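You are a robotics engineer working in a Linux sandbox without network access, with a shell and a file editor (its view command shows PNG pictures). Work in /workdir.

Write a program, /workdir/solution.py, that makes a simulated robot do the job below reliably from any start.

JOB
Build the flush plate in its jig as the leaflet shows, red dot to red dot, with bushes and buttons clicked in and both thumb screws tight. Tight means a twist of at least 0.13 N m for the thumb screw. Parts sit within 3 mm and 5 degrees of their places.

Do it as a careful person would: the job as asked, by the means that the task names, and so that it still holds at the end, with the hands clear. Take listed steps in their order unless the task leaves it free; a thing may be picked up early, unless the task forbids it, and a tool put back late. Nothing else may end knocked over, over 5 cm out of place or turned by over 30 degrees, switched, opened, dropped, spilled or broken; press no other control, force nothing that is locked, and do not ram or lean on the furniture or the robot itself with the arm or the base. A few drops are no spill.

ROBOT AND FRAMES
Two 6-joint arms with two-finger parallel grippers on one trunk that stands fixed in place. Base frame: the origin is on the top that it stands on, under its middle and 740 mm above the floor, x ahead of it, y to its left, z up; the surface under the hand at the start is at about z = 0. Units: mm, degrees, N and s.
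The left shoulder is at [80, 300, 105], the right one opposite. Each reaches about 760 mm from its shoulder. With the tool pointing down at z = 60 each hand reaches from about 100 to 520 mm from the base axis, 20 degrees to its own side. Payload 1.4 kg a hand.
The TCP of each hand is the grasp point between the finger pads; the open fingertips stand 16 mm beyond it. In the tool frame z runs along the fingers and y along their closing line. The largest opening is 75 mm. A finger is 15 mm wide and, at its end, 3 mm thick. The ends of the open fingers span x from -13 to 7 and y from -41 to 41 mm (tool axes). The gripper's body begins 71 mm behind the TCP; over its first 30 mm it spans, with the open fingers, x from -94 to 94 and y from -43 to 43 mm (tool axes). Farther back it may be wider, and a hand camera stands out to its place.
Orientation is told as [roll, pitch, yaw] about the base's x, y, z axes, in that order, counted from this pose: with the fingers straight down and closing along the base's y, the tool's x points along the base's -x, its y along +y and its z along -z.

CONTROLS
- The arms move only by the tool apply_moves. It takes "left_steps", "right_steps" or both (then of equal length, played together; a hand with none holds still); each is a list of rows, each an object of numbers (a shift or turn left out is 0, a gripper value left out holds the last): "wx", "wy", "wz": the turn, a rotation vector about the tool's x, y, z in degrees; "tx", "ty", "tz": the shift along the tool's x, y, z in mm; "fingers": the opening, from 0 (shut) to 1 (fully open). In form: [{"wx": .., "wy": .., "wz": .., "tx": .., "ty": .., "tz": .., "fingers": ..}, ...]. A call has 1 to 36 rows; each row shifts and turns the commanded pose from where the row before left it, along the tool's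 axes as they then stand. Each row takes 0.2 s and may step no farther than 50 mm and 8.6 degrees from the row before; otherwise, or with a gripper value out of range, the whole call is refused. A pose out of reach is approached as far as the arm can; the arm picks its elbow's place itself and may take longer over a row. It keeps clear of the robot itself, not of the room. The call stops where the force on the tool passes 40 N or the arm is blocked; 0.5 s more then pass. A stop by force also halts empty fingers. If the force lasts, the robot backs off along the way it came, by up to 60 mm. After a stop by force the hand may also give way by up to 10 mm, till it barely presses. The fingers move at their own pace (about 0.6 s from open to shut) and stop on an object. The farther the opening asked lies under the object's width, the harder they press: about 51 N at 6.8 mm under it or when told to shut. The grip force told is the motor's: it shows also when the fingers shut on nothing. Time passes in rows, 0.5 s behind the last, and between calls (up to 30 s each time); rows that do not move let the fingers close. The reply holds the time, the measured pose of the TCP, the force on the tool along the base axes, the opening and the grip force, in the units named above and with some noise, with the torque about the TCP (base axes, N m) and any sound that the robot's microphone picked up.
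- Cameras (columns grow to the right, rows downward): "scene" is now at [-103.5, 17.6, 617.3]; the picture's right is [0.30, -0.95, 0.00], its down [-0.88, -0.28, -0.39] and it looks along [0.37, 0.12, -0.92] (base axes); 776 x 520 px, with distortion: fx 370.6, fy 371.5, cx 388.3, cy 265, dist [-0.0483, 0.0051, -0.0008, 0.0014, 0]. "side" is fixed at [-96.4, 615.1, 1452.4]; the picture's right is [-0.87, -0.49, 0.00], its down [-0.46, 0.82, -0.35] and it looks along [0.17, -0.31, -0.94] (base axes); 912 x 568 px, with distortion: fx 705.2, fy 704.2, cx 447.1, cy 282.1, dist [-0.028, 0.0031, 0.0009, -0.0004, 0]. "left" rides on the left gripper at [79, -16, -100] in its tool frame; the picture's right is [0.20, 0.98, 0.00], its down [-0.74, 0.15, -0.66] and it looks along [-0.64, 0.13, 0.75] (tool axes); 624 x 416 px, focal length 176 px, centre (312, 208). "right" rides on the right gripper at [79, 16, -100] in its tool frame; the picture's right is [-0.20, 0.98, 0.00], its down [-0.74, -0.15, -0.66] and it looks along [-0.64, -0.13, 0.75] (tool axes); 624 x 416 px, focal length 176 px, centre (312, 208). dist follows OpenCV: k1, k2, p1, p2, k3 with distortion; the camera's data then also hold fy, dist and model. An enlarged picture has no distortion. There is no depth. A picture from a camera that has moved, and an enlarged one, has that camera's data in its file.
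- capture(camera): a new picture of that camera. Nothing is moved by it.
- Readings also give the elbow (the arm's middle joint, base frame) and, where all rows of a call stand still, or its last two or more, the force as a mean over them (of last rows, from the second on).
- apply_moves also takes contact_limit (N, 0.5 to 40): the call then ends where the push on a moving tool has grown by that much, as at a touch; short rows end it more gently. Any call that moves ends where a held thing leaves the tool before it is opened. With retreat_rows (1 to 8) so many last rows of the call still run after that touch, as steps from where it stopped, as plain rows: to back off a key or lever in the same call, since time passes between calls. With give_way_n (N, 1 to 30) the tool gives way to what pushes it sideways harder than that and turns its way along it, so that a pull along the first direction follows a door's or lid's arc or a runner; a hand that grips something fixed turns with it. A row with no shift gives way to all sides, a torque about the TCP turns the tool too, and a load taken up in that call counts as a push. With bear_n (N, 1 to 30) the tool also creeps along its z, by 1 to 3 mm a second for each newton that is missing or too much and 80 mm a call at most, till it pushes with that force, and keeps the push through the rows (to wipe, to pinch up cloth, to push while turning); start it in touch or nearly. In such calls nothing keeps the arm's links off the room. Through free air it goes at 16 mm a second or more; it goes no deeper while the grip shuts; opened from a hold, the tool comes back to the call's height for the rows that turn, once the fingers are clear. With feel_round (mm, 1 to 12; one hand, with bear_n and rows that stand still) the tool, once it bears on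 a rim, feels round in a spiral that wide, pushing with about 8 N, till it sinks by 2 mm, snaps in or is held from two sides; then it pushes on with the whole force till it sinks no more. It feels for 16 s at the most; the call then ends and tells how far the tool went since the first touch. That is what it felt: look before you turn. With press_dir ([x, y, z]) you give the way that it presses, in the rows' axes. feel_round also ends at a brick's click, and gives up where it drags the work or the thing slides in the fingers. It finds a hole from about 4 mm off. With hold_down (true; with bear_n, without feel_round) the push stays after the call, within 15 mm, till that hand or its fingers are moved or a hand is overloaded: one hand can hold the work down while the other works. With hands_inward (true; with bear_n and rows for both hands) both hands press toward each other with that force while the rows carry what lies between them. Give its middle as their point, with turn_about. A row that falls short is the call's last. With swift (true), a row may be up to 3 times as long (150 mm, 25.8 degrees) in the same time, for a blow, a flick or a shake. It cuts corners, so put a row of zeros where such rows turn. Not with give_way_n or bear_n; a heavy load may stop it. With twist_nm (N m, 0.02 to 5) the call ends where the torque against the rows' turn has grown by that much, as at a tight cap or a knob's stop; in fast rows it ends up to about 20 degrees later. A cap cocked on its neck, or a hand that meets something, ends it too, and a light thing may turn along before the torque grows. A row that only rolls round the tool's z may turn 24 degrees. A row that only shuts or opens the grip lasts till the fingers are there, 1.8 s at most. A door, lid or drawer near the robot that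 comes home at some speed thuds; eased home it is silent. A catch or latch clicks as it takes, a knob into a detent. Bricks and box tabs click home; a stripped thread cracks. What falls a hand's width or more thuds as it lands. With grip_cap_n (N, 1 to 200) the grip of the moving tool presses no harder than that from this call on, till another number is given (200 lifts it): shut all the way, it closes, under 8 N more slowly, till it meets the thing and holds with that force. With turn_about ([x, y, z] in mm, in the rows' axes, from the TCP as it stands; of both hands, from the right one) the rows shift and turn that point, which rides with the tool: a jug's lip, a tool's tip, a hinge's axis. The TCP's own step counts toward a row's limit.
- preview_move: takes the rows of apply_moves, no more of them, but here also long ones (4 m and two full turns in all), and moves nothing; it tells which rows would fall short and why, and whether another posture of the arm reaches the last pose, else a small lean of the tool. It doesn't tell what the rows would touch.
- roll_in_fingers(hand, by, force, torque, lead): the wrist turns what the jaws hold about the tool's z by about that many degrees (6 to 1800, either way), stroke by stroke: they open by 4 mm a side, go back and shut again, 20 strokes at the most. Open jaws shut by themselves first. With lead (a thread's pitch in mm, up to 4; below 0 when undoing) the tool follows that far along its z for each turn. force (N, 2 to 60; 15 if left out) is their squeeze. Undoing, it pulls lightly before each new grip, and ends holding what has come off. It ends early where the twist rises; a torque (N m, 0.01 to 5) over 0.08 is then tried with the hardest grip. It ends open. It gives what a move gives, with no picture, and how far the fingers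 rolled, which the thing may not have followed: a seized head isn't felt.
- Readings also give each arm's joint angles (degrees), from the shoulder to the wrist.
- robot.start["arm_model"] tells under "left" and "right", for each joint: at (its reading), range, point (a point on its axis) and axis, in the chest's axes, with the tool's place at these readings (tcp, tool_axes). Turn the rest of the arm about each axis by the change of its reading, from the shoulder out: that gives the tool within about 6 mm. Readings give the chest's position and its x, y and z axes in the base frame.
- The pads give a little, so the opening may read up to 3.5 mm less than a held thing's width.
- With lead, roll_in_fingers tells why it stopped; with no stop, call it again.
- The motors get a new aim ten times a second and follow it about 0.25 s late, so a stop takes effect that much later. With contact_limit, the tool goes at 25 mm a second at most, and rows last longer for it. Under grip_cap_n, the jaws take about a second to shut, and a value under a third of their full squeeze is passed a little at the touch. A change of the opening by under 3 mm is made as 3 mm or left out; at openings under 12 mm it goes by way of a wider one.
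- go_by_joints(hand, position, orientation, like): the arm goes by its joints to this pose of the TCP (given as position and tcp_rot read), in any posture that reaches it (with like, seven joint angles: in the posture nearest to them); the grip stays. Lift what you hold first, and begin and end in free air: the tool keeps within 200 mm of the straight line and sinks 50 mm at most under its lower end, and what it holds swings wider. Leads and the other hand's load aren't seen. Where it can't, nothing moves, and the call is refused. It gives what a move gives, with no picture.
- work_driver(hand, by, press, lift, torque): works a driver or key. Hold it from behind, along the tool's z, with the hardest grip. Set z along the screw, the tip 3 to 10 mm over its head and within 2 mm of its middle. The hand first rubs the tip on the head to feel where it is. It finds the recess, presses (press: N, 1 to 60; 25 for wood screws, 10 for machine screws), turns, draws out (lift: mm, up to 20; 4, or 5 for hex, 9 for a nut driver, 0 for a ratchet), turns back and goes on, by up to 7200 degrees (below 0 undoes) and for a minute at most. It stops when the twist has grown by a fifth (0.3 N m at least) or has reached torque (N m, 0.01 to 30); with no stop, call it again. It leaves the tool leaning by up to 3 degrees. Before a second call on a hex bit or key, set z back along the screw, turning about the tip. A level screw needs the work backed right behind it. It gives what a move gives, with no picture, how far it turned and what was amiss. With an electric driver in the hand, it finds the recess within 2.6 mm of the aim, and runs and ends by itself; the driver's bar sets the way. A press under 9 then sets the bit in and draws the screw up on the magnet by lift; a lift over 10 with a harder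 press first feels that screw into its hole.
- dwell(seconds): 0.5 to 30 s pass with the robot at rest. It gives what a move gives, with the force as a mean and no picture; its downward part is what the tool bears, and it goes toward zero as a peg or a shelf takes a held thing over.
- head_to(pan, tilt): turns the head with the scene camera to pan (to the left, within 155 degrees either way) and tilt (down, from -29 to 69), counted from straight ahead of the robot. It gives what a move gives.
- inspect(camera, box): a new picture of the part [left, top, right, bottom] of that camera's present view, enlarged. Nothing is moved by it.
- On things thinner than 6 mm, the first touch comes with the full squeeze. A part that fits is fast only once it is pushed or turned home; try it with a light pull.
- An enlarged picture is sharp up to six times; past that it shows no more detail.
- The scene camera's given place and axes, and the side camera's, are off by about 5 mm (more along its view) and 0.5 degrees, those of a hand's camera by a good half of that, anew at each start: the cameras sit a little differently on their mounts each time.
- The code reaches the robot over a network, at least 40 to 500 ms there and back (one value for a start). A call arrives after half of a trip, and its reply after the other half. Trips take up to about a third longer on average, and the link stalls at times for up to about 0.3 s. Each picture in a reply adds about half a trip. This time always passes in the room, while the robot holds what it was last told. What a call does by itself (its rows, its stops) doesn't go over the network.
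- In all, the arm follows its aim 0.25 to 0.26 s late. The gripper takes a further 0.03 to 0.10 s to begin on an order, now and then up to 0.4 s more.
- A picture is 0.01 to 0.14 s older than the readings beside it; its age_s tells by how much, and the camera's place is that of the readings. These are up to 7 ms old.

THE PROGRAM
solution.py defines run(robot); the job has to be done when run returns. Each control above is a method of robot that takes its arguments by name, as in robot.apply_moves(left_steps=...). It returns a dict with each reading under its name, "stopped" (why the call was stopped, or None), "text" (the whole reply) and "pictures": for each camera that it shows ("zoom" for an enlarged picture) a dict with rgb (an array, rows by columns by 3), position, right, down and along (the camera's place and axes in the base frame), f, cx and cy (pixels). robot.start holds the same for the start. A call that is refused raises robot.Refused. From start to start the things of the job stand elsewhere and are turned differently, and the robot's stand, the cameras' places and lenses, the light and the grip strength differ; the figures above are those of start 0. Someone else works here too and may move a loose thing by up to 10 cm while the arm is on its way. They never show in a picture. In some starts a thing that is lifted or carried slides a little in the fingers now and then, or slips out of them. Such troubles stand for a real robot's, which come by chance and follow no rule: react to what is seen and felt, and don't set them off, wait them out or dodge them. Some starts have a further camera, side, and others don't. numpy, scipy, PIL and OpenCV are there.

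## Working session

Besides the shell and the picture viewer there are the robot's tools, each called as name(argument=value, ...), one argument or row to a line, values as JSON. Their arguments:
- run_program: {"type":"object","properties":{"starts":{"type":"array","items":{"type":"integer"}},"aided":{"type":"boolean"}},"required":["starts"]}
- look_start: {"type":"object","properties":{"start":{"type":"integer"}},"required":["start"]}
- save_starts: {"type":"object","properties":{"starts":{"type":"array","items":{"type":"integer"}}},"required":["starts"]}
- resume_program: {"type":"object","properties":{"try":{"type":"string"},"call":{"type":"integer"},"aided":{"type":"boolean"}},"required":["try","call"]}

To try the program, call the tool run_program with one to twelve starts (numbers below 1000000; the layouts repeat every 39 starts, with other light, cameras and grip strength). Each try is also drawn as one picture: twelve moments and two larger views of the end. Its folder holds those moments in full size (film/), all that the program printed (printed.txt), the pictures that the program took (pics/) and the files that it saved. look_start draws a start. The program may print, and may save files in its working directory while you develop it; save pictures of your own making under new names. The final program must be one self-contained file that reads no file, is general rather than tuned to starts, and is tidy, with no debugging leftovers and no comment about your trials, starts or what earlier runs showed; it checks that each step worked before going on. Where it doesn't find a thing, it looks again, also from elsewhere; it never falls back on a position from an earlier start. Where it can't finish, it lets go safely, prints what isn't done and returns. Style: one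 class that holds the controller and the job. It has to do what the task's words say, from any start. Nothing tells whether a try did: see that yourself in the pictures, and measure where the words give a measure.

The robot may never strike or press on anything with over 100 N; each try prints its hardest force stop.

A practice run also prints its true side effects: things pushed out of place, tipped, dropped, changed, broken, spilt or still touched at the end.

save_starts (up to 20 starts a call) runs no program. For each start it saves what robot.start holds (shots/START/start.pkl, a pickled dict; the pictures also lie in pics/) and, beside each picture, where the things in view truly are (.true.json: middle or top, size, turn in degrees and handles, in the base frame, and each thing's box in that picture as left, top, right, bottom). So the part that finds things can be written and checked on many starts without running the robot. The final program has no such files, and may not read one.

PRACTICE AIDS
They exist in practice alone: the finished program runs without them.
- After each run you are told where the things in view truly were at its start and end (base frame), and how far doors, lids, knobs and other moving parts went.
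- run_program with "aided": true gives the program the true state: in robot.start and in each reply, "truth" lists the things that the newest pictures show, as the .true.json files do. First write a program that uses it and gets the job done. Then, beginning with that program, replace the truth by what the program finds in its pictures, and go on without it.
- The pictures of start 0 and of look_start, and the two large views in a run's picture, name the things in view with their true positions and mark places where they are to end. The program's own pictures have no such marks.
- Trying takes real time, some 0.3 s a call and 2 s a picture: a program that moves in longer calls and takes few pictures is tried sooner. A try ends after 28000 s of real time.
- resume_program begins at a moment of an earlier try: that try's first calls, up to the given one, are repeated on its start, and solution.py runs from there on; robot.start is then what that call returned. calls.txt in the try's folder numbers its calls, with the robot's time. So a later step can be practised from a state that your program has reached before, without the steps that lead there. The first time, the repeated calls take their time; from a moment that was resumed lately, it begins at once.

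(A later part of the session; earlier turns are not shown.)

```bash
cd /workdir; cat src/e_class.py
```

```text
class Setback(Exception):
    """A step went wrong, and has to be looked at and tried again."""


class Builder:
    """The controller and the job."""

    def __init__(self, robot):
        self.robot, self.reply = robot, robot.start
        names = ["jig", "rack"] + [name for name, _ in STEPS]
        self.things = [SimpleNamespace(name=name, kind=KINDS[name], T=None, hand=None, built=False, block=n,
                                       tried={hand: [] for hand in HANDS})
                       for n, name in enumerate(names)]
        self.jig, self.rack, self.frame = self.things[:3]
        # The filter has six numbers for each thing, for each camera's mount, for each arm's
        # lasting joint offsets and for the slack in its joints.
        doubts = {thing.block: (0,) * 6 for thing in self.things}
        doubts["guess"] = (0,) * 6
        doubts["mount", "scene"] = (4, 4, 6, 0.5, 0.5, 0.5)
        for hand in HANDS:
            doubts["mount", hand] = (2.5, 2.5, 2.5, 0.25, 0.25, 0.25)
            doubts["offset", hand] = (1.8, 1.5, 1.5, 2.2, 2.2, 3.0)
            doubts["slack", hand] = SLACK
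        self.blocks = {key: slice(6 * n, 6 * n + 6) for n, key in enumerate(doubts)}
        self.P = np.diag(np.concatenate(list(doubts.values())) ** 2)
        self.offset = {hand: np.zeros(6) for hand in HANDS}
        self.slack = {hand: np.zeros(6) for hand in HANDS}
        self.lead = {hand: np.zeros(6) for hand in HANDS}
        self.mount = {camera: np.eye(4) for camera in (*HANDS, "scene")}
        self.casts = {camera: colour_cast(robot.start["pictures"][camera]["rgb"]) for camera in self.mount}
        self.lenses = {camera: view_of(robot.start["pictures"][camera], camera, self.casts[camera])
                       for camera in self.mount}
        self.brackets = {hand: inv(self.reading(hand)) @ self.lenses[hand].given for hand in HANDS}
        self.last_seen_at = {hand: self.joints(hand) for hand in HANDS}
        self.rest = dict(self.last_seen_at)
        self.calibrated, self.clicked = set(), False
        self.bodies = {hand: body_points(hand) for hand in HANDS}
        self.green = np.zeros((len(ROOM_Y), len(ROOM_X)), bool)
        self.not_green = self.green.copy()
        self.searched = np.zeros(self.green.shape, np.float32)
        self.table = self.room = self.heights = None
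        self.random = np.random.default_rng(1)

    # Where the robot and the things are

    def reading(self, hand):
        roll, pitch, yaw = self.reply[hand + "_tcp_rot"]
        return shift(*self.reply[hand + "_position"]) @ about(Z, yaw) @ about(Y, pitch) @ about(X, roll) @ DOWN

    def error(self, hand):
        return self.offset[hand] + self.slack[hand]

    def joints(self, hand):
        return joints_for(hand, self.reading(hand)) + self.error(hand)

    def tool(self, hand):
        return frames_of(hand, self.joints(hand))[6]

    def opening(self, hand):
        return self.reply[hand + "_grip_width"]

    def where(self, thing):
        return self.tool(thing.hand) @ thing.T if thing.hand else thing.T

    def middle(self, thing):
        return carry(self.where(thing), [thing.kind.model.middle])[0]

    def known(self):
        return [thing for thing in self.things if thing.T is not None]

    def missing(self, name):
        return [thing for thing in self.things if thing.name == name and thing.T is None]

    def held(self, hand):
        return next((thing for thing in self.things if thing.hand == hand), None)

    def eye(self, view):
        if view.camera == "scene":
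            return view.given @ self.mount["scene"]
        return self.tool(view.camera) @ self.brackets[view.camera] @ self.mount[view.camera]

    def assume(self, thing, T, doubt, hand=None, base=None):
        """Starts a thing's estimate afresh, in the frame of the hand that holds it or the base that bears it."""
        thing.T, thing.hand = base.T @ T if base else T, hand
        block, back = self.blocks[thing.block], np.kron(np.eye(2), T[:3, :3].T)
        tie = np.zeros((6, len(self.P)))
        if base:
            tie[:, self.blocks[base.block]] = adjoint(inv(T))
        self.P[block] = tie @ self.P
        self.P[:, block] = self.P @ tie.T
        self.P[block, block] += back @ np.diag(np.square(doubt)) @ back.T

    def loosen(self, thing, doubt):
        block = self.blocks[thing.block]
        self.P[block, block] += np.diag(np.square(doubt))

    # Looking

    def look(self, camera, centre=None, radius=0.0):
        """Takes a picture: the whole view, or a ball about the centre enlarged."""
        if centre is None:
            picture = self.robot.capture(camera=camera)["pictures"][camera]
        else:
            lens = self.lenses[camera]
            lens.eye = self.eye(lens)
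            pixels = np.clip(project(lens, capsule(centre, centre, radius)), 0, lens.size)
            share = np.clip((np.ptp(pixels, axis=0) / lens.size).max(), 1 / 6, 1)
            corner = np.clip((pixels.min(0) + pixels.max(0) - share * lens.size) / 2, 0, (1 - share) * lens.size)
            part = np.r_[corner, corner + share * lens.size].round().tolist()
            picture = self.robot.inspect(camera=camera, box=part)["pictures"]["zoom"]
        view = view_of(picture, camera, self.casts[camera])
        if centre is None:
            self.lenses[camera] = view
        for hand in HANDS:
            self.forget_slack(hand)
        view.eye = self.eye(view)
        return view

    def forget_slack(self, hand):
        """The farther an arm has moved since its last picture, the less is known of its slack."""
        joints, block = self.joints(hand), self.blocks["slack", hand]
        kept = 0.97 * np.exp(-np.abs(joints - self.last_seen_at[hand]).max() / 25)
        self.last_seen_at[hand] = joints
        self.slack[hand] = kept * self.slack[hand]
        self.P[block] *= kept
        self.P[:, block] *= kept
        self.P[block, block] += (1 - kept ** 2) * np.diag(np.square(SLACK))

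    def robot_solids(self, camera):
        solids = [capsule(MAST[0], 0.8 * MAST[1], 36), lathe([(56, 0), (56, 35)], sides=12)]
        for hand in HANDS:
            arm, fingers = arm_solids(hand, self.joints(hand)), fingers_of(self.opening(hand))
            if hand != camera:
                fingers = [np.vstack([capsule(p, p, 10) for p in np.vstack(fingers[n::2])]) for n in (0, 1)]
            solids += [carry(self.tool(hand), solid) for solid in fingers]
            solids += arm[:3] if hand == camera else arm
        return solids

    def blockers(self, view, thing, T):
        """The hulls that may hide a part of the thing, if it is at T."""
        centre, reach = carry(T, [thing.kind.model.middle])[0], thing.kind.model.radius

        def in_line(corners):
            middle = corners.mean(0)
            return from_segment(middle, view.eye[:3, 3], centre) < reach + norm(corners - middle, axis=1).max()

        hulls = [planes_of(solid) - (0, 0, 0, 0.8) for solid in self.robot_solids(view.camera) if in_line(solid)]
        for other in self.known():
            if other is not thing:
                place, model = self.where(other), other.kind.model
                hulls += [hull @ inv(place) + (0, 0, 0, 0.4) for solid, hull in zip(model.solids, model.hulls)
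                          if in_line(carry(place, solid))]
        return hulls

    def covered(self, view, above, skip=None):
        """The pixels that show the robot, or a known thing that stands higher than above."""
        solids = self.robot_solids(view.camera)
        for thing in self.known():
            if thing is not skip:
                solids += [s for s in (carry(self.where(thing), s) for s in thing.kind.model.solids)
                           if s[:, Z].max() > above]
        mask = np.zeros(view.size[::-1], np.uint8)
        for solid in solids:
            if ((solid - view.eye[:3, 3]) @ view.eye[:3, Z]).max() > 0:
                fill(mask, project(view, solid), 1, 2)
        return mask > 0

    def match(self, view, thing, reach=5.0):
        """Fits a thing to a picture within what the filter allows, and changes nothing."""
        view.eye, T = self.eye(view), self.where(thing)
        H = np.zeros((6, len(self.P)))
        H[:, self.blocks[thing.block]] = np.eye(6)
        H[:, self.blocks["mount", view.camera]] = -adjoint(inv(T) @ view.eye)
        for hand in HANDS:
            swings = swings_of(frames_of(hand, self.joints(hand)), T) * ((hand == thing.hand) - (hand == view.camera))
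            H[:, self.blocks["offset", hand]] = H[:, self.blocks["slack", hand]] = swings
        noise = np.square(PICTURE_NOISE) * (norm(T[:3, 3] - view.eye[:3, 3]) / 150) ** np.repeat((2, 0), 3)
        fit = fit_edges(view, thing.kind.model, T, H @ self.P @ H.T + np.diag(noise),
                        self.blockers(view, thing, T), reach)
        fit.gain = self.P @ H.T @ inv(fit.basis)
        return fit

    def learn(self, fit):
        change = fit.gain @ fit.x
        self.P = self.P - fit.gain @ (np.eye(6) - fit.covariance) @ fit.gain.T
        for thing in self.known():
            thing.T = thing.T @ from_twist(change[self.blocks[thing.block]])
        for camera in self.mount:
            self.mount[camera] = self.mount[camera] @ from_twist(change[self.blocks["mount", camera]])
        for hand in HANDS:
            self.offset[hand] = self.offset[hand] + change[self.blocks["offset", hand]]
            self.slack[hand] = self.slack[hand] + change[self.blocks["slack", hand]]

    def observe(self, view, thing, reach=5.0):
        """Updates the filter if the picture shows the thing about where it should be."""
        fit = self.match(view, thing, reach)
        if fit.support < thing.kind.support - 0.12 * (thing.built or bool(thing.hand)) or fit.x @ fit.x > 60:
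            return False
        self.learn(fit)
        return True

    def take_bearings(self, hand, reach=5.0):
        view = self.look(hand)
        marks = [thing for thing in self.known() if thing.name in ("jig", "rack") or thing.built]
        view.marks = [self.observe(view, thing, reach) for thing in marks
                      if thing.kind.model.radius > 100 and norm(self.middle(thing) - view.eye[:3, 3]) < 600]
        return view

    def calibrate(self, hand):
        """Finds the camera's place from the fingers, and the joints' offsets from the jig and the rack."""
        marks = [thing for thing in (self.jig, self.rack) if thing.T is not None]
        if not marks:
            raise Setback("neither the jig nor the rack has been found")
        mark = min(marks, key=lambda thing: norm(self.middle(thing) - BASE[hand]))
        seen = 0
        for roll in (0, 65, -65, 30, -30, 90, -90):
            self.travel(hand, self.viewpoint(hand, self.middle(mark), roll), FULL_OPENING)
            if roll == 0:
                self.sight_fingers(hand)
            seen += any(self.take_bearings(hand, 20).marks)
            if seen == 3:
                self.calibrated.add(hand)
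                return
        raise Setback(f"the {hand} camera does not find the jig")

    def sight_fingers(self, hand):
        model = model_of(fingers_of(self.opening(hand))[:6], step=1.5)
        model.edges = model.edges[(np.abs(model.edges[:, 5]) > 0.05) | (model.edges[:, Z] > 10)]
        view, T = self.look(hand, self.tool(hand)[:3, 3], 42), self.tool(hand)
        H = np.zeros((6, len(self.P)))
        H[:, self.blocks["mount", hand]] = -adjoint(inv(T) @ view.eye)
        fit = fit_edges(view, model, T, H @ self.P @ H.T + np.diag(np.square(PICTURE_NOISE)), (), 5)
        fit.gain = self.P @ H.T @ inv(fit.basis)
        if fit.support > 0.55:
            self.learn(fit)

    # Finding things

    def chart(self, view):
        """Maps the table, and the distance from walls and from tall things such as the leaflet."""
        pixels = project(view, level_grid(ROOM_X, ROOM_Y, 0))
        in_view = sample(~self.covered(view, 0), pixels) > 0.99
        green = sample(coloured(view, "table"), pixels) > 0.5
        self.green |= in_view & green
        self.not_green |= in_view & ~green
        patches = cv2.morphologyEx(np.uint8(self.green), cv2.MORPH_OPEN, disc(20))
        _, labels, stats, _ = cv2.connectedComponentsWithStats(patches)
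        corners = cv2.boxPoints(cv2.minAreaRect(cv2.findNonZero(patches * (stats[labels, 4] > 600))))
        self.table, free = np.zeros((2, *patches.shape), np.uint8)
        fill(self.table, corners, 1)
        for a, b in zip(corners, np.roll(corners, 1, 0)):
            outward = (a + b) / 2 - corners.mean(0)
            if outward[X] < -0.3 * norm(outward):
                fill(free, np.vstack([corners, corners + 2 * outward]), 1)
        solid = np.uint8(self.not_green & (patches == 0))
        for thing in self.known():
            fill(solid, (carry(self.where(thing), thing.kind.model.corners)[:, :2] - CORNER) / CELL, 0, 4)
        tall = cv2.morphologyEx(solid, cv2.MORPH_OPEN, disc(190))
        for _ in range(6):
            tall = cv2.dilate(tall, disc(20)) & solid
        free = (free | self.table) & ~(tall & cv2.erode(self.table, disc(70)))
        self.room = CELL * cv2.distanceTransform(free, cv2.DIST_L2, 5)

    def hints(self, view, names):
        """Places on the table where something of these kinds' colour and size shows, likeliest first."""
        size, colour = min(KINDS[name].model.radius for name in names), KINDS[names[0]].colour
        cell = 2 if size < 30 else CELL
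        grid = level_grid(np.arange(ROOM_X[0], ROOM_X[-1], cell), np.arange(ROOM_Y[0], ROOM_Y[-1], cell), 8)
        explained = np.uint8(self.covered(view, np.inf))
        for thing in self.known():
            solids = thing.kind.model.solids if thing.kind.colour == colour else []
            if colour == "grey" and thing is self.jig:
                solids = [lathe([(7, JIG_TOP)], x) for x in (-148.5, 148.5)] + thing.kind.model.solids[1:]
            for solid in solids:
                fill(explained, project(view, carry(self.where(thing), solid)), 1, 3)
        seen = sample(coloured(view, colour) & (explained == 0), project(view, grid))
        if size < 30:
            _, labels, stats, _ = cv2.connectedComponentsWithStats(np.uint8(seen > 0.5))
            large = np.uint8((stats[labels, 2:4].max(-1) * cell > 75) & (labels > 0))
            seen[cv2.dilate(large, np.ones((5, 5))) > 0] = 0
        blob = cv2.GaussianBlur(seen, (0, 0), 0.3 * size / cell)
        tops = blob == cv2.dilate(blob, np.ones((int(1.5 * size / cell) | 1,) * 2))
        tops &= (blob > (0.2 if size < 30 else 0.4)) & self.in_range(view, grid)
        tops &= (read_map(cv2.erode(self.table, disc(30)), grid, CELL) > 0) & (read_map(self.room, grid, CELL) > 15)
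        return list(grid[tops][np.argsort(-blob[tops])])

    @staticmethod
    def in_range(view, points):
        """Which points a camera sees steeply enough."""
        return norm(points[..., :2] - view.eye[:2, 3], axis=-1) < 1.8 * view.eye[Z, 3]

    def supports(self, view, hint):
        """The points, one for each surface, that a part seen at the hint could stand on."""
        self.map_heights()
        ray = view.eye[:3, 3] - hint
        found = []
        for level in (0, JIG_TOP, JIG_TOP + FLOOR, RACK_TOP, JIG_TOP + PLATE_TOP):
            point = hint + ray * (level + 8 - hint[Z]) / ray[Z]
            if (np.abs(read_map(self.heights[1], capsule(point, point, 9)) - level) < 2).any():
                found.append(point)
        return found or [hint]

    def recognise(self, view, hint, names):
        """The name and pose of whatever fits the picture best at the hint, if anything fits."""
        best, found = 0.0, (None, None)
        for point, name in product(self.supports(view, hint), names):
            kind, level = KINDS[name], point[Z] - 8
            if level > 0 and kind.model.radius > 100:
                continue
            evidence = np.where(self.covered(view, level + 3), 0, 2 * coloured(view, kind.colour) - 1)
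            rests = shift(z=level) @ rests_of(kind, 6 if kind.model.radius > 100 else 10, kind.hangs and level > 0)
            for score, T in match_outline(view, evidence, kind.model, rests, point, 0.8 * kind.model.radius + 8):
                guess = SimpleNamespace(kind=kind, block="guess")
                self.assume(guess, T, resting(kind))
                fit = self.match(view, guess, 2 + kind.model.radius / 25)
                merit = (fit.support + score) / 2 * min(1, fit.seen + 0.5) - 0.35 * self.lacks_dot(view, kind, fit.T)
                if merit - kind.merit > best:
                    best, found = merit - kind.merit, (name, T @ from_twist((fit.gain @ fit.x)[self.blocks["guess"]]))
        return found

    @staticmethod
    def lacks_dot(view, kind, T):
        """From 0, if the kind has no red dot or it shows where it should, to 1."""
        if kind.dot is None:
            return 0.0
        tones = sample(view.tone, project(view, carry(T, lathe([(2, kind.dot[Z])], *kind.dot[:2], 8)))[None])[0]
        return np.clip((0.85 - (tones[:, 1] / (tones[:, 0] + 12)).max()) / 0.3, 0, 1)

    def search(self, view, groups=LOOKALIKES):
        """Looks closely at whatever in a wide view could be a missing thing."""
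        for names in groups:
            size, tried = max(KINDS[name].model.radius for name in names), []
            while any(map(self.missing, names)) and len(tried) < 8:
                view.eye = self.eye(view)
                hints = [hint for hint in self.hints(view, names) if all(norm(hint - old) > 15 for old in tried)]
                if not hints:
                    break
                tried.append(hints[0])
                close = self.look(view.camera, hints[0], 1.5 * size + 10) if size < 100 else view
                name, T = self.recognise(close, hints[0], names)
                if self.missing(name):
                    thing = self.missing(name)[0]
                    self.assume(thing, T, resting(thing.kind))
                    if size >= 100:
                        close = self.look(view.camera, self.middle(thing), thing.kind.model.radius + 10)
                    if not self.observe(close, thing):
                        thing.T = None
                    elif thing is self.rack:
                        for spring, (x, y) in zip(self.missing("spring"), RACK_PEGS):
                            self.assume(spring, shift(x, y, RACK_TOP), resting(spring.kind, 1, 0.1), base=thing)
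        grid = level_grid(ROOM_X, ROOM_Y, 0)
        self.searched += sample(~self.covered(view, 0), project(view, grid)) * self.in_range(view, grid)

    def scan(self, groups=LOOKALIKES):
        """Searches with the head's camera."""
        for pan in (0, 50, -50):
            self.reply = self.robot.head_to(pan=pan, tilt=58)
            view = self.look("scene")
            self.chart(view)
            for mark in (self.jig, self.rack):
                if mark.T is not None:
                    self.observe(view, mark)
            self.search(view, groups)

    def explore(self):
        """Searches with a hand's camera where the table has been searched least."""
        self.map_heights()
        grid = level_grid(ROOM_X, ROOM_Y, 0)
        distances = np.array([norm(grid[..., :2] - BASE[hand][:2], axis=-1) for hand in HANDS])
        bare = (read_map(self.heights[10], grid) == 0) & (self.table > 0) & (self.room > 40) & (distances.min(0) < 700)
        spot = cv2.GaussianBlur(bare * np.exp(-2 * self.searched), (0, 0), 50 / CELL).argmax()
        hand, point = HANDS[distances.reshape(2, -1)[:, spot].argmin()], grid.reshape(-1, 3)[spot]
        self.searched[norm(grid - point, axis=-1) < 60] += 1
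        self.make_ready(hand)
        self.travel(hand, self.viewpoint(hand, point), FULL_OPENING)
        self.search(self.take_bearings(hand))
```

```bash
cd /workdir; cat src/f_move.py
```

```text
    # Planning

    def map_heights(self, skip=None):
        """Height maps of the robot's feet and the things at rest, widened by several margins."""
        solids = [lathe([(50, 0), (50, 30)], sides=12)]
        solids += [solid for hand in HANDS for solid in arm_solids(hand, FOLDED)[:2]]
        solids += [carry(thing.T, solid) for thing in self.known() if not thing.hand and thing is not skip
                   for solid in thing.kind.model.solids]
        self.heights = {margin: np.zeros(np.multiply(self.green.shape, CELL), np.uint8) for margin in (1, 3, 10, 20)}
        for solid in sorted(solids, key=lambda solid: solid[:, Z].max()):
            for margin, grid in self.heights.items():
                fill(grid, solid[:, :2] - CORNER, max(0, round(solid[:, Z].max())), margin)

    def headroom(self, points, margin):
        return (points[..., Z] - read_map(self.heights[margin], points)).min(-1)

    def hand_points(self, hand, opening):
        """Points that cover the hand and what it holds, in the tool's frame."""
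        thing = self.held(hand)
        load = [carry(thing.T, thing.kind.model.edges[::7, :3])] if thing else []
        return np.vstack([finger_points(opening)[::2], self.bodies[hand], *load])

    def clearance(self, hand, frames, other_joints):
        """How far an arm keeps from the robot itself, from the other arm and from tall things."""
        centres, radii = balls_of(hand, frames)
        others, sizes = balls_of(OTHER[hand], frames_of(OTHER[hand], other_joints))
        apart = (norm(centres[..., None, :] - others, axis=-1) - sizes).min(-1) - 20
        beside = np.minimum(apart, read_map(self.room, centres, CELL) - 8) - radii
        return np.minimum(beside.min(-1), own_clearance(hand, frames, centres, radii))

    def spare(self, hand, joints):
        """How many degrees a posture keeps from the joints' ends."""
        read = joints - self.offset[hand]
        return np.nan_to_num(np.minimum(read - LIMITS[:, 0], LIMITS[:, 1] - read).min(-1), nan=-99)

    def rate(self, hand, poses, opening, rise, leeway=0):
        """A cost for each tool pose; infinite where it cannot be reached, or left by rising straight.

        A leeway of up to 1 gives up the margins.
        """
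        cost = np.full(len(poses), np.inf)
        joints = joints_for(hand, np.stack([poses, shift(z=rise) @ poses]))
        spare = self.spare(hand, joints).min(0)
        live = np.flatnonzero(spare > 2 - 3 * leeway)
        if len(live) == 0:
            return cost
        raised = joints_for(hand, shift(z=HOVER) @ poses[live])
        postures = np.stack([joints[0, live], np.where(np.isnan(raised), joints[1, live], raised)])
        clear = self.clearance(hand, frames_of(hand, postures), self.rest[OTHER[hand]]).min(0)
        fingers, body = carry(poses[live], finger_points(opening)), carry(poses[live], self.bodies[hand])
        tight, easy, over = self.headroom(fingers, 1), self.headroom(fingers, 3), self.headroom(body, 10)
        tilt, lean = 1 + poses[live, Z, Z], np.abs(poses[live, Z, Y])
        total = (2 * np.exp((2 - spare[live]) / 4) + 3 * np.exp((30 - joints[0, live, 2]) / 15) + 2 * tilt + 8 * lean
                 + 3 * np.exp(-np.maximum(clear, -15) / 8) + np.exp(1 - np.maximum(tight, -1)) + 1.5 * (easy < 1)
                 + np.exp((5 - np.maximum(over, -5)) / 8))
        free = (clear > -5 - 5 * leeway) & (tight > 0.8 - 1.5 * leeway) & (over > 5 - 8 * leeway)
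        cost[live] = np.where(free, total, np.inf)
        return cost

    def rate_grasps(self, hand, kind, T, rise, leeway, wanted=True):
        """The cost of each of a kind's grasps, by spin, for a part at T."""
        poses = T @ kind.spins[:, None] @ kind.grasps
        cost = np.full(poses.shape[:2], np.inf)
        level = (poses[..., Z, Z] < -0.5) & (np.abs(poses[..., Z, Y]) < 0.3) & wanted
        for width in np.unique(kind.widths):
            some = level & (kind.widths == width)
            cost[some] = self.rate(hand, poses[some], min(width + 7 - 3 * leeway, FULL_OPENING), rise, leeway)
        return cost

    def rise_for(self, thing):
        """How far a thing has to go straight up to be free of its surroundings."""
        points = carry(thing.T, thing.kind.model.corners)
        self.map_heights(thing)
        return max(6.0, 3 - self.headroom(points, 1))

    def resting_places(self, thing, hands):
        """Free places on the table, in every attitude, that are handy for these arms."""
        spots = level_grid(ROOM_X[::6], ROOM_Y[::6], 0).reshape(-1, 3)
        handy = sum(((norm(spots - BASE[hand] * (1, 1, 0), axis=1) - 300) / 120) ** 2 for hand in hands) / len(hands)
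        handy += norm(spots - self.middle(thing), axis=1) / 800 + 0.2 * self.random.random(len(spots))
        inside = cv2.erode(self.table, disc(50)) & (self.room > 50)
        spots = spots[np.argsort(handy)[:400]]
        places = []
        for rest in rests_of(thing.kind, 30):
            corners = carry(rest, thing.kind.model.corners)
            points = np.vstack([corners[::3], carry(rest, thing.kind.model.edges[::4, :3])]) + spots[:, None]
            margin = 10 if thing.kind.model.radius > 100 else 20
            free = (read_map(self.heights[margin], points) == 0) & (read_map(inside, points, CELL) > 0)
            chosen = []
            for spot in spots[free.all(1)]:
                if len(chosen) < 3 and all(norm(spot - other) > 90 for other in chosen):
                    chosen.append(spot)
            places += [(n, shift(*spot) @ rest) for n, spot in enumerate(chosen)]
        return [place for _, place in sorted(places, key=lambda entry: entry[0])]

    def plan(self, thing, goal, leeway):
        """The hand and grasp to take a thing with, and a place to put it on the way if one grasp will not do."""
        kind, rise = thing.kind, self.rise_for(thing)
        puts = {hand: np.min([early / (kind.early + 1) + self.rate_grasps(hand, kind, shift(z=early) @ goal,
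                                                                         kind.entry + 4 - early, 0).min(0)
                              for early in {0, kind.early / 2, kind.early}], 0) for hand in HANDS}
        self.map_heights()
        poses, picks = thing.T @ kind.spins[:, None] @ kind.grasps, {}
        for hand in HANDS:
            picks[hand] = self.rate_grasps(hand, kind, thing.T, rise, leeway) + kind.costs + self.effort(hand, poses)
            for tried in thing.tried[hand]:
                picks[hand] += 2 * np.exp((poses[..., :3, :3] * tried[:3, :3]).sum((-2, -1)) - 3)

        def leg(hand, arrival, stop, rest):
            cost = picks[hand] + arrival
            spin, grasp = np.unravel_index(cost.argmin(), cost.shape)
            return SimpleNamespace(cost=cost.min() + rest, thing=thing, hand=hand, rise=rise, stop=stop,
                                   grasp=kind.spins[spin] @ kind.grasps[grasp], width=kind.widths[grasp])

        best = min((leg(hand, puts[hand], None, 0) for hand in HANDS), key=lambda plan: plan.cost)
        self.map_heights(thing)
        for first, second in product(HANDS, repeat=2):
            least = picks[first].min() + (puts[second] + kind.costs).min() + DETOUR + 1
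            places = self.resting_places(thing, {first, second}) if least < best.cost else []
            for place in places:
                if least + 1 > best.cost:
                    break
                arrival = self.rate_grasps(first, kind, shift(z=1.5) @ place, 6, 0, np.isfinite(picks[first].min(0)))
                if (picks[first] + arrival.min(0)).min() < np.inf:
                    again = self.rate_grasps(second, kind, place, 6, 0, np.isfinite(puts[second])).min(0)
                    rest = min((again + kind.costs + puts[second]).min(), 15) + DETOUR
                    best = min(best, leg(first, arrival.min(0), place, rest), key=lambda plan: plan.cost)
        return best

    def effort(self, hand, poses):
        """A small cost for how far the joints have to go."""
        return np.nan_to_num(np.abs(joints_for(hand, poses) - self.joints(hand)).max(-1)) / 300

    def stair(self, hand, T, low, high):
        """Postures that rise over a tool pose: straight if the arm can, else leaning outward."""
        heights = np.linspace(low, high, int(abs(high - low) / 6) + 2)[:, None]
        swing = np.degrees(np.arctan2(*(T[:2, 3] - BASE[hand][:2])[::-1]))
        leans = about(Z, swing) @ about(Y, -np.arange(0, 50, 1.0)) @ about(Z, -swing)
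        joints = joints_for(hand, shift(*T[:2, 3], T[Z, 3] + heights) @ leans @ shift(*-T[:3, 3]) @ T)
        spare = np.minimum(self.spare(hand, joints), 1.5)
        if spare.max(1).min() < -6:
            raise Setback("the arm cannot get there")
        return list(joints[np.arange(len(joints)), spare.argmax(1)])

    def safe_height(self, hand, T, least):
        """How far over a tool pose the hand can travel."""
        self.map_heights()
        opening = self.opening(hand) if self.held(hand) else FULL_OPENING
        return min(max(least, 14 - self.headroom(carry(T, self.hand_points(hand, opening)), 20)), 110)

    def viewpoint(self, hand, point, roll=0.0):
        """A clear posture from which the hand's camera has a good view of the point."""
        swing = np.degrees(np.arctan2(*(point - BASE[hand])[1::-1]))
        joints = np.array([(swing + aside, lean, bend, pitch + 180 - lean - bend, 0, roll) for aside, lean, bend, pitch
                           in product(range(-45, 46, 15), range(-45, 61, 15), range(40, 151, 10), range(-50, 11, 10))])
        joints = joints[self.spare(hand, joints) > 4]
        frames = frames_of(hand, joints)
        eyes = frames[6] @ self.brackets[hand]
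        ray = point - eyes[:, :3, 3]
        distance = norm(ray, axis=1)
        ahead = (ray * eyes[:, :3, Z]).sum(1) / distance + 0.4 * (ray * eyes[:, :3, Y]).sum(1) / -distance
        cost = np.abs(distance - 240) / 200 + ray[:, Z] / distance - 2 * ahead
        cost[(frames[6][:, Z, 3] < 115) | (self.clearance(hand, frames, self.joints(OTHER[hand])) < 15)] = np.inf
        if cost.min() == np.inf:
            raise Setback(f"the {hand} arm finds no place to look from")
        return joints[cost.argmin()]

    # Moving

    def follow(self, hand, waypoints, opening=None, pace=1.0, **options):
        """Moves through the postures; returns why it was stopped, if it was.

        The command leads each joint by its friction, in the way that it moves.
        """
        corners = np.array([self.joints(hand), *waypoints]) - self.error(hand)
        path = np.vstack([np.linspace(a, b, int(np.abs(b - a).max()) + 2) for a, b in zip(corners, corners[1:])])
        poses = frames_of(hand, path)[6]
        steps = inv(poses[:-1]) @ poses[1:]
        turns = np.degrees(Rotation.from_matrix(steps[:, :3, :3]).magnitude())
        rows = norm(steps[:, :3, 3], axis=1) / 42, turns / 7.8, np.abs(np.diff(path, axis=0)).max(1) / 8
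        along = np.r_[0, np.cumsum(np.max(rows, 0))] / pace
        count = int(along[-1]) + (3 if along[-1] > 1 else 1)
        speed = np.minimum(np.minimum(np.arange(count), np.arange(count)[::-1]) * 0.34 + 0.33, 1)
        marks = np.r_[0, np.cumsum(speed)] / speed.sum() * along[-1]
        path = np.stack([np.interp(marks, along, column) for column in path.T], 1)
        leads = [self.lead[hand]]
        for step in np.diff(path, axis=0):
            leads.append(np.clip(leads[-1] + 3 * step, -DRAG, DRAG))
        poses = frames_of(hand, path + leads)[6]
        stopped = self.send(hand, [to_twist(step) for step in inv(poses[:-1]) @ poses[1:]], opening, **options)
        self.lead[hand] = 0 * DRAG if stopped else path[-1] + leads[-1] - joints_for(hand, self.reading(hand))
        return stopped

    def send(self, hand, twists, opening=None, **options):
        rows = []
        for twist in twists:
            parts = int(max(norm(twist[:3]) / 49.5, norm(twist[3:]) / 8.55)) + 1
            rows += [dict(zip(("tx", "ty", "tz", "wx", "wy", "wz"), (twist / parts).tolist())) for _ in range(parts)]
        if opening is not None:
            rows[0]["fingers"] = float(min(opening / FULL_OPENING, 1))
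        for first in range(0, len(rows), 36):
            self.reply = self.robot.apply_moves(**{hand + "_steps": rows[first:first + 36]}, **options)
            self.clicked |= "snap" in self.reply.get("heard", "")
            if self.reply["stopped"]:
                break
        return self.reply["stopped"]

    def grip(self, hand, opening, **options):
        self.send(hand, [np.zeros(6)], opening, **options)

    def move(self, hand, waypoints, opening=None, pace=1.0):
        """Moves through free air, and makes sure that the hand has arrived."""
        stopped = self.follow(hand, waypoints, opening, pace)
        self.lead[hand] = np.clip(self.lead[hand], -DRAG, DRAG)
        miss = norm(self.tool(hand)[:3, 3] - frames_of(hand, waypoints[-1])[6][:3, 3])
        if stopped or miss > 20:
            raise Setback(stopped or f"the {hand} arm falls short")

    def settle(self, hand, T, within=1.0):
        """Nudges the tool against the joints' friction until it stands at T."""
        for _ in range(4):
            miss = to_twist(inv(self.tool(hand)) @ T)
            if norm(miss[:3]) < within and norm(miss[3:]) < within:
                return
            self.move(hand, self.stair(hand, T, 0, 0)[:1])
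        if norm(self.tool(hand)[:3, 3] - T[:3, 3]) > within + 3:
            raise Setback(f"something holds the {hand} hand back")

    def shortfall(self, hand, corners, points):
        """By how much a path through these postures comes too near to anything."""
        path = np.vstack([np.linspace(a, b, int(np.abs(b - a).max() / 3) + 2) for a, b in zip(corners, corners[1:])])
        frames = frames_of(hand, path)
        gaps = np.stack([self.clearance(hand, frames, self.joints(OTHER[hand])),
                         self.headroom(carry(frames[6], points), 20) - 4])
        gone = np.r_[0, np.cumsum(np.abs(np.diff(path, axis=0)).max(1))]
        wanted = np.minimum(gaps[:, :1] + 0.3 * gone, gaps[:, -1:] + 0.3 * (gone[-1] - gone))
        lack = np.maximum(np.minimum(wanted - 2, 8) - gaps, 0)
        return lack.max() + lack.mean()

    def travel(self, hand, goal, opening=None):
        """Goes from one posture in free air to another, by a detour if need be."""
        self.map_heights()
        start, vias = self.joints(hand), np.zeros((0, 6))
        points = self.hand_points(hand, opening or self.opening(hand))
        least = self.shortfall(hand, [start, goal], points)
        for n in range(500):
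            if least <= 0:
                break
            if n < 80 or len(vias) == 0:
                other = start + np.sort(self.random.random(1 + n % 3))[:, None] * (goal - start)
                raised = self.random.uniform((-50, 60, 50, -20), (20, 135, 80, 20), (len(other), 4))
                other[:, 1:5] += min(1, 0.2 + n / 30) * self.random.random((len(other), 1)) * (raised - other[:, 1:5])
                other[:, [0, 5]] += self.random.normal(size=(len(other), 2)) * (n / 6, n / 2)
            else:
                other = vias + self.random.normal(size=vias.shape) * 12 * (self.random.random(vias.shape) < 0.4)
            other = np.clip(other, LIMITS[:, 0] + 6, LIMITS[:, 1] - 6)
            shortfall = self.shortfall(hand, [start, *other, goal], points)
            if shortfall < least:
                vias, least = other, shortfall
        if least > 8:
            raise Setback(f"the {hand} arm finds no clear path")
        self.move(hand, [*vias, goal], opening)

    def withdraw(self, hand, least=45.0):
        """Rises to where the hand can travel."""
        T = self.tool(hand)
        self.move(hand, self.stair(hand, T, 0, self.safe_height(hand, T, least)), pace=0.6)

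    def folded(self, hand, outward):
        """The clear folded posture that points nearest to so many degrees outward."""
        joints = FOLDED + np.outer(SIDE[hand] * np.arange(-70, 101, 5), np.eye(6)[0])
        clear = self.clearance(hand, frames_of(hand, joints), FOLDED)
        return joints[np.argmin(np.abs(SIDE[hand] * joints[:, 0] - outward) + 5 * np.maximum(25 - clear, 0))]

    def park(self, hand):
        if np.abs(self.joints(hand) - self.rest[hand]).max() > 8:
            self.travel(hand, self.rest[hand])
```

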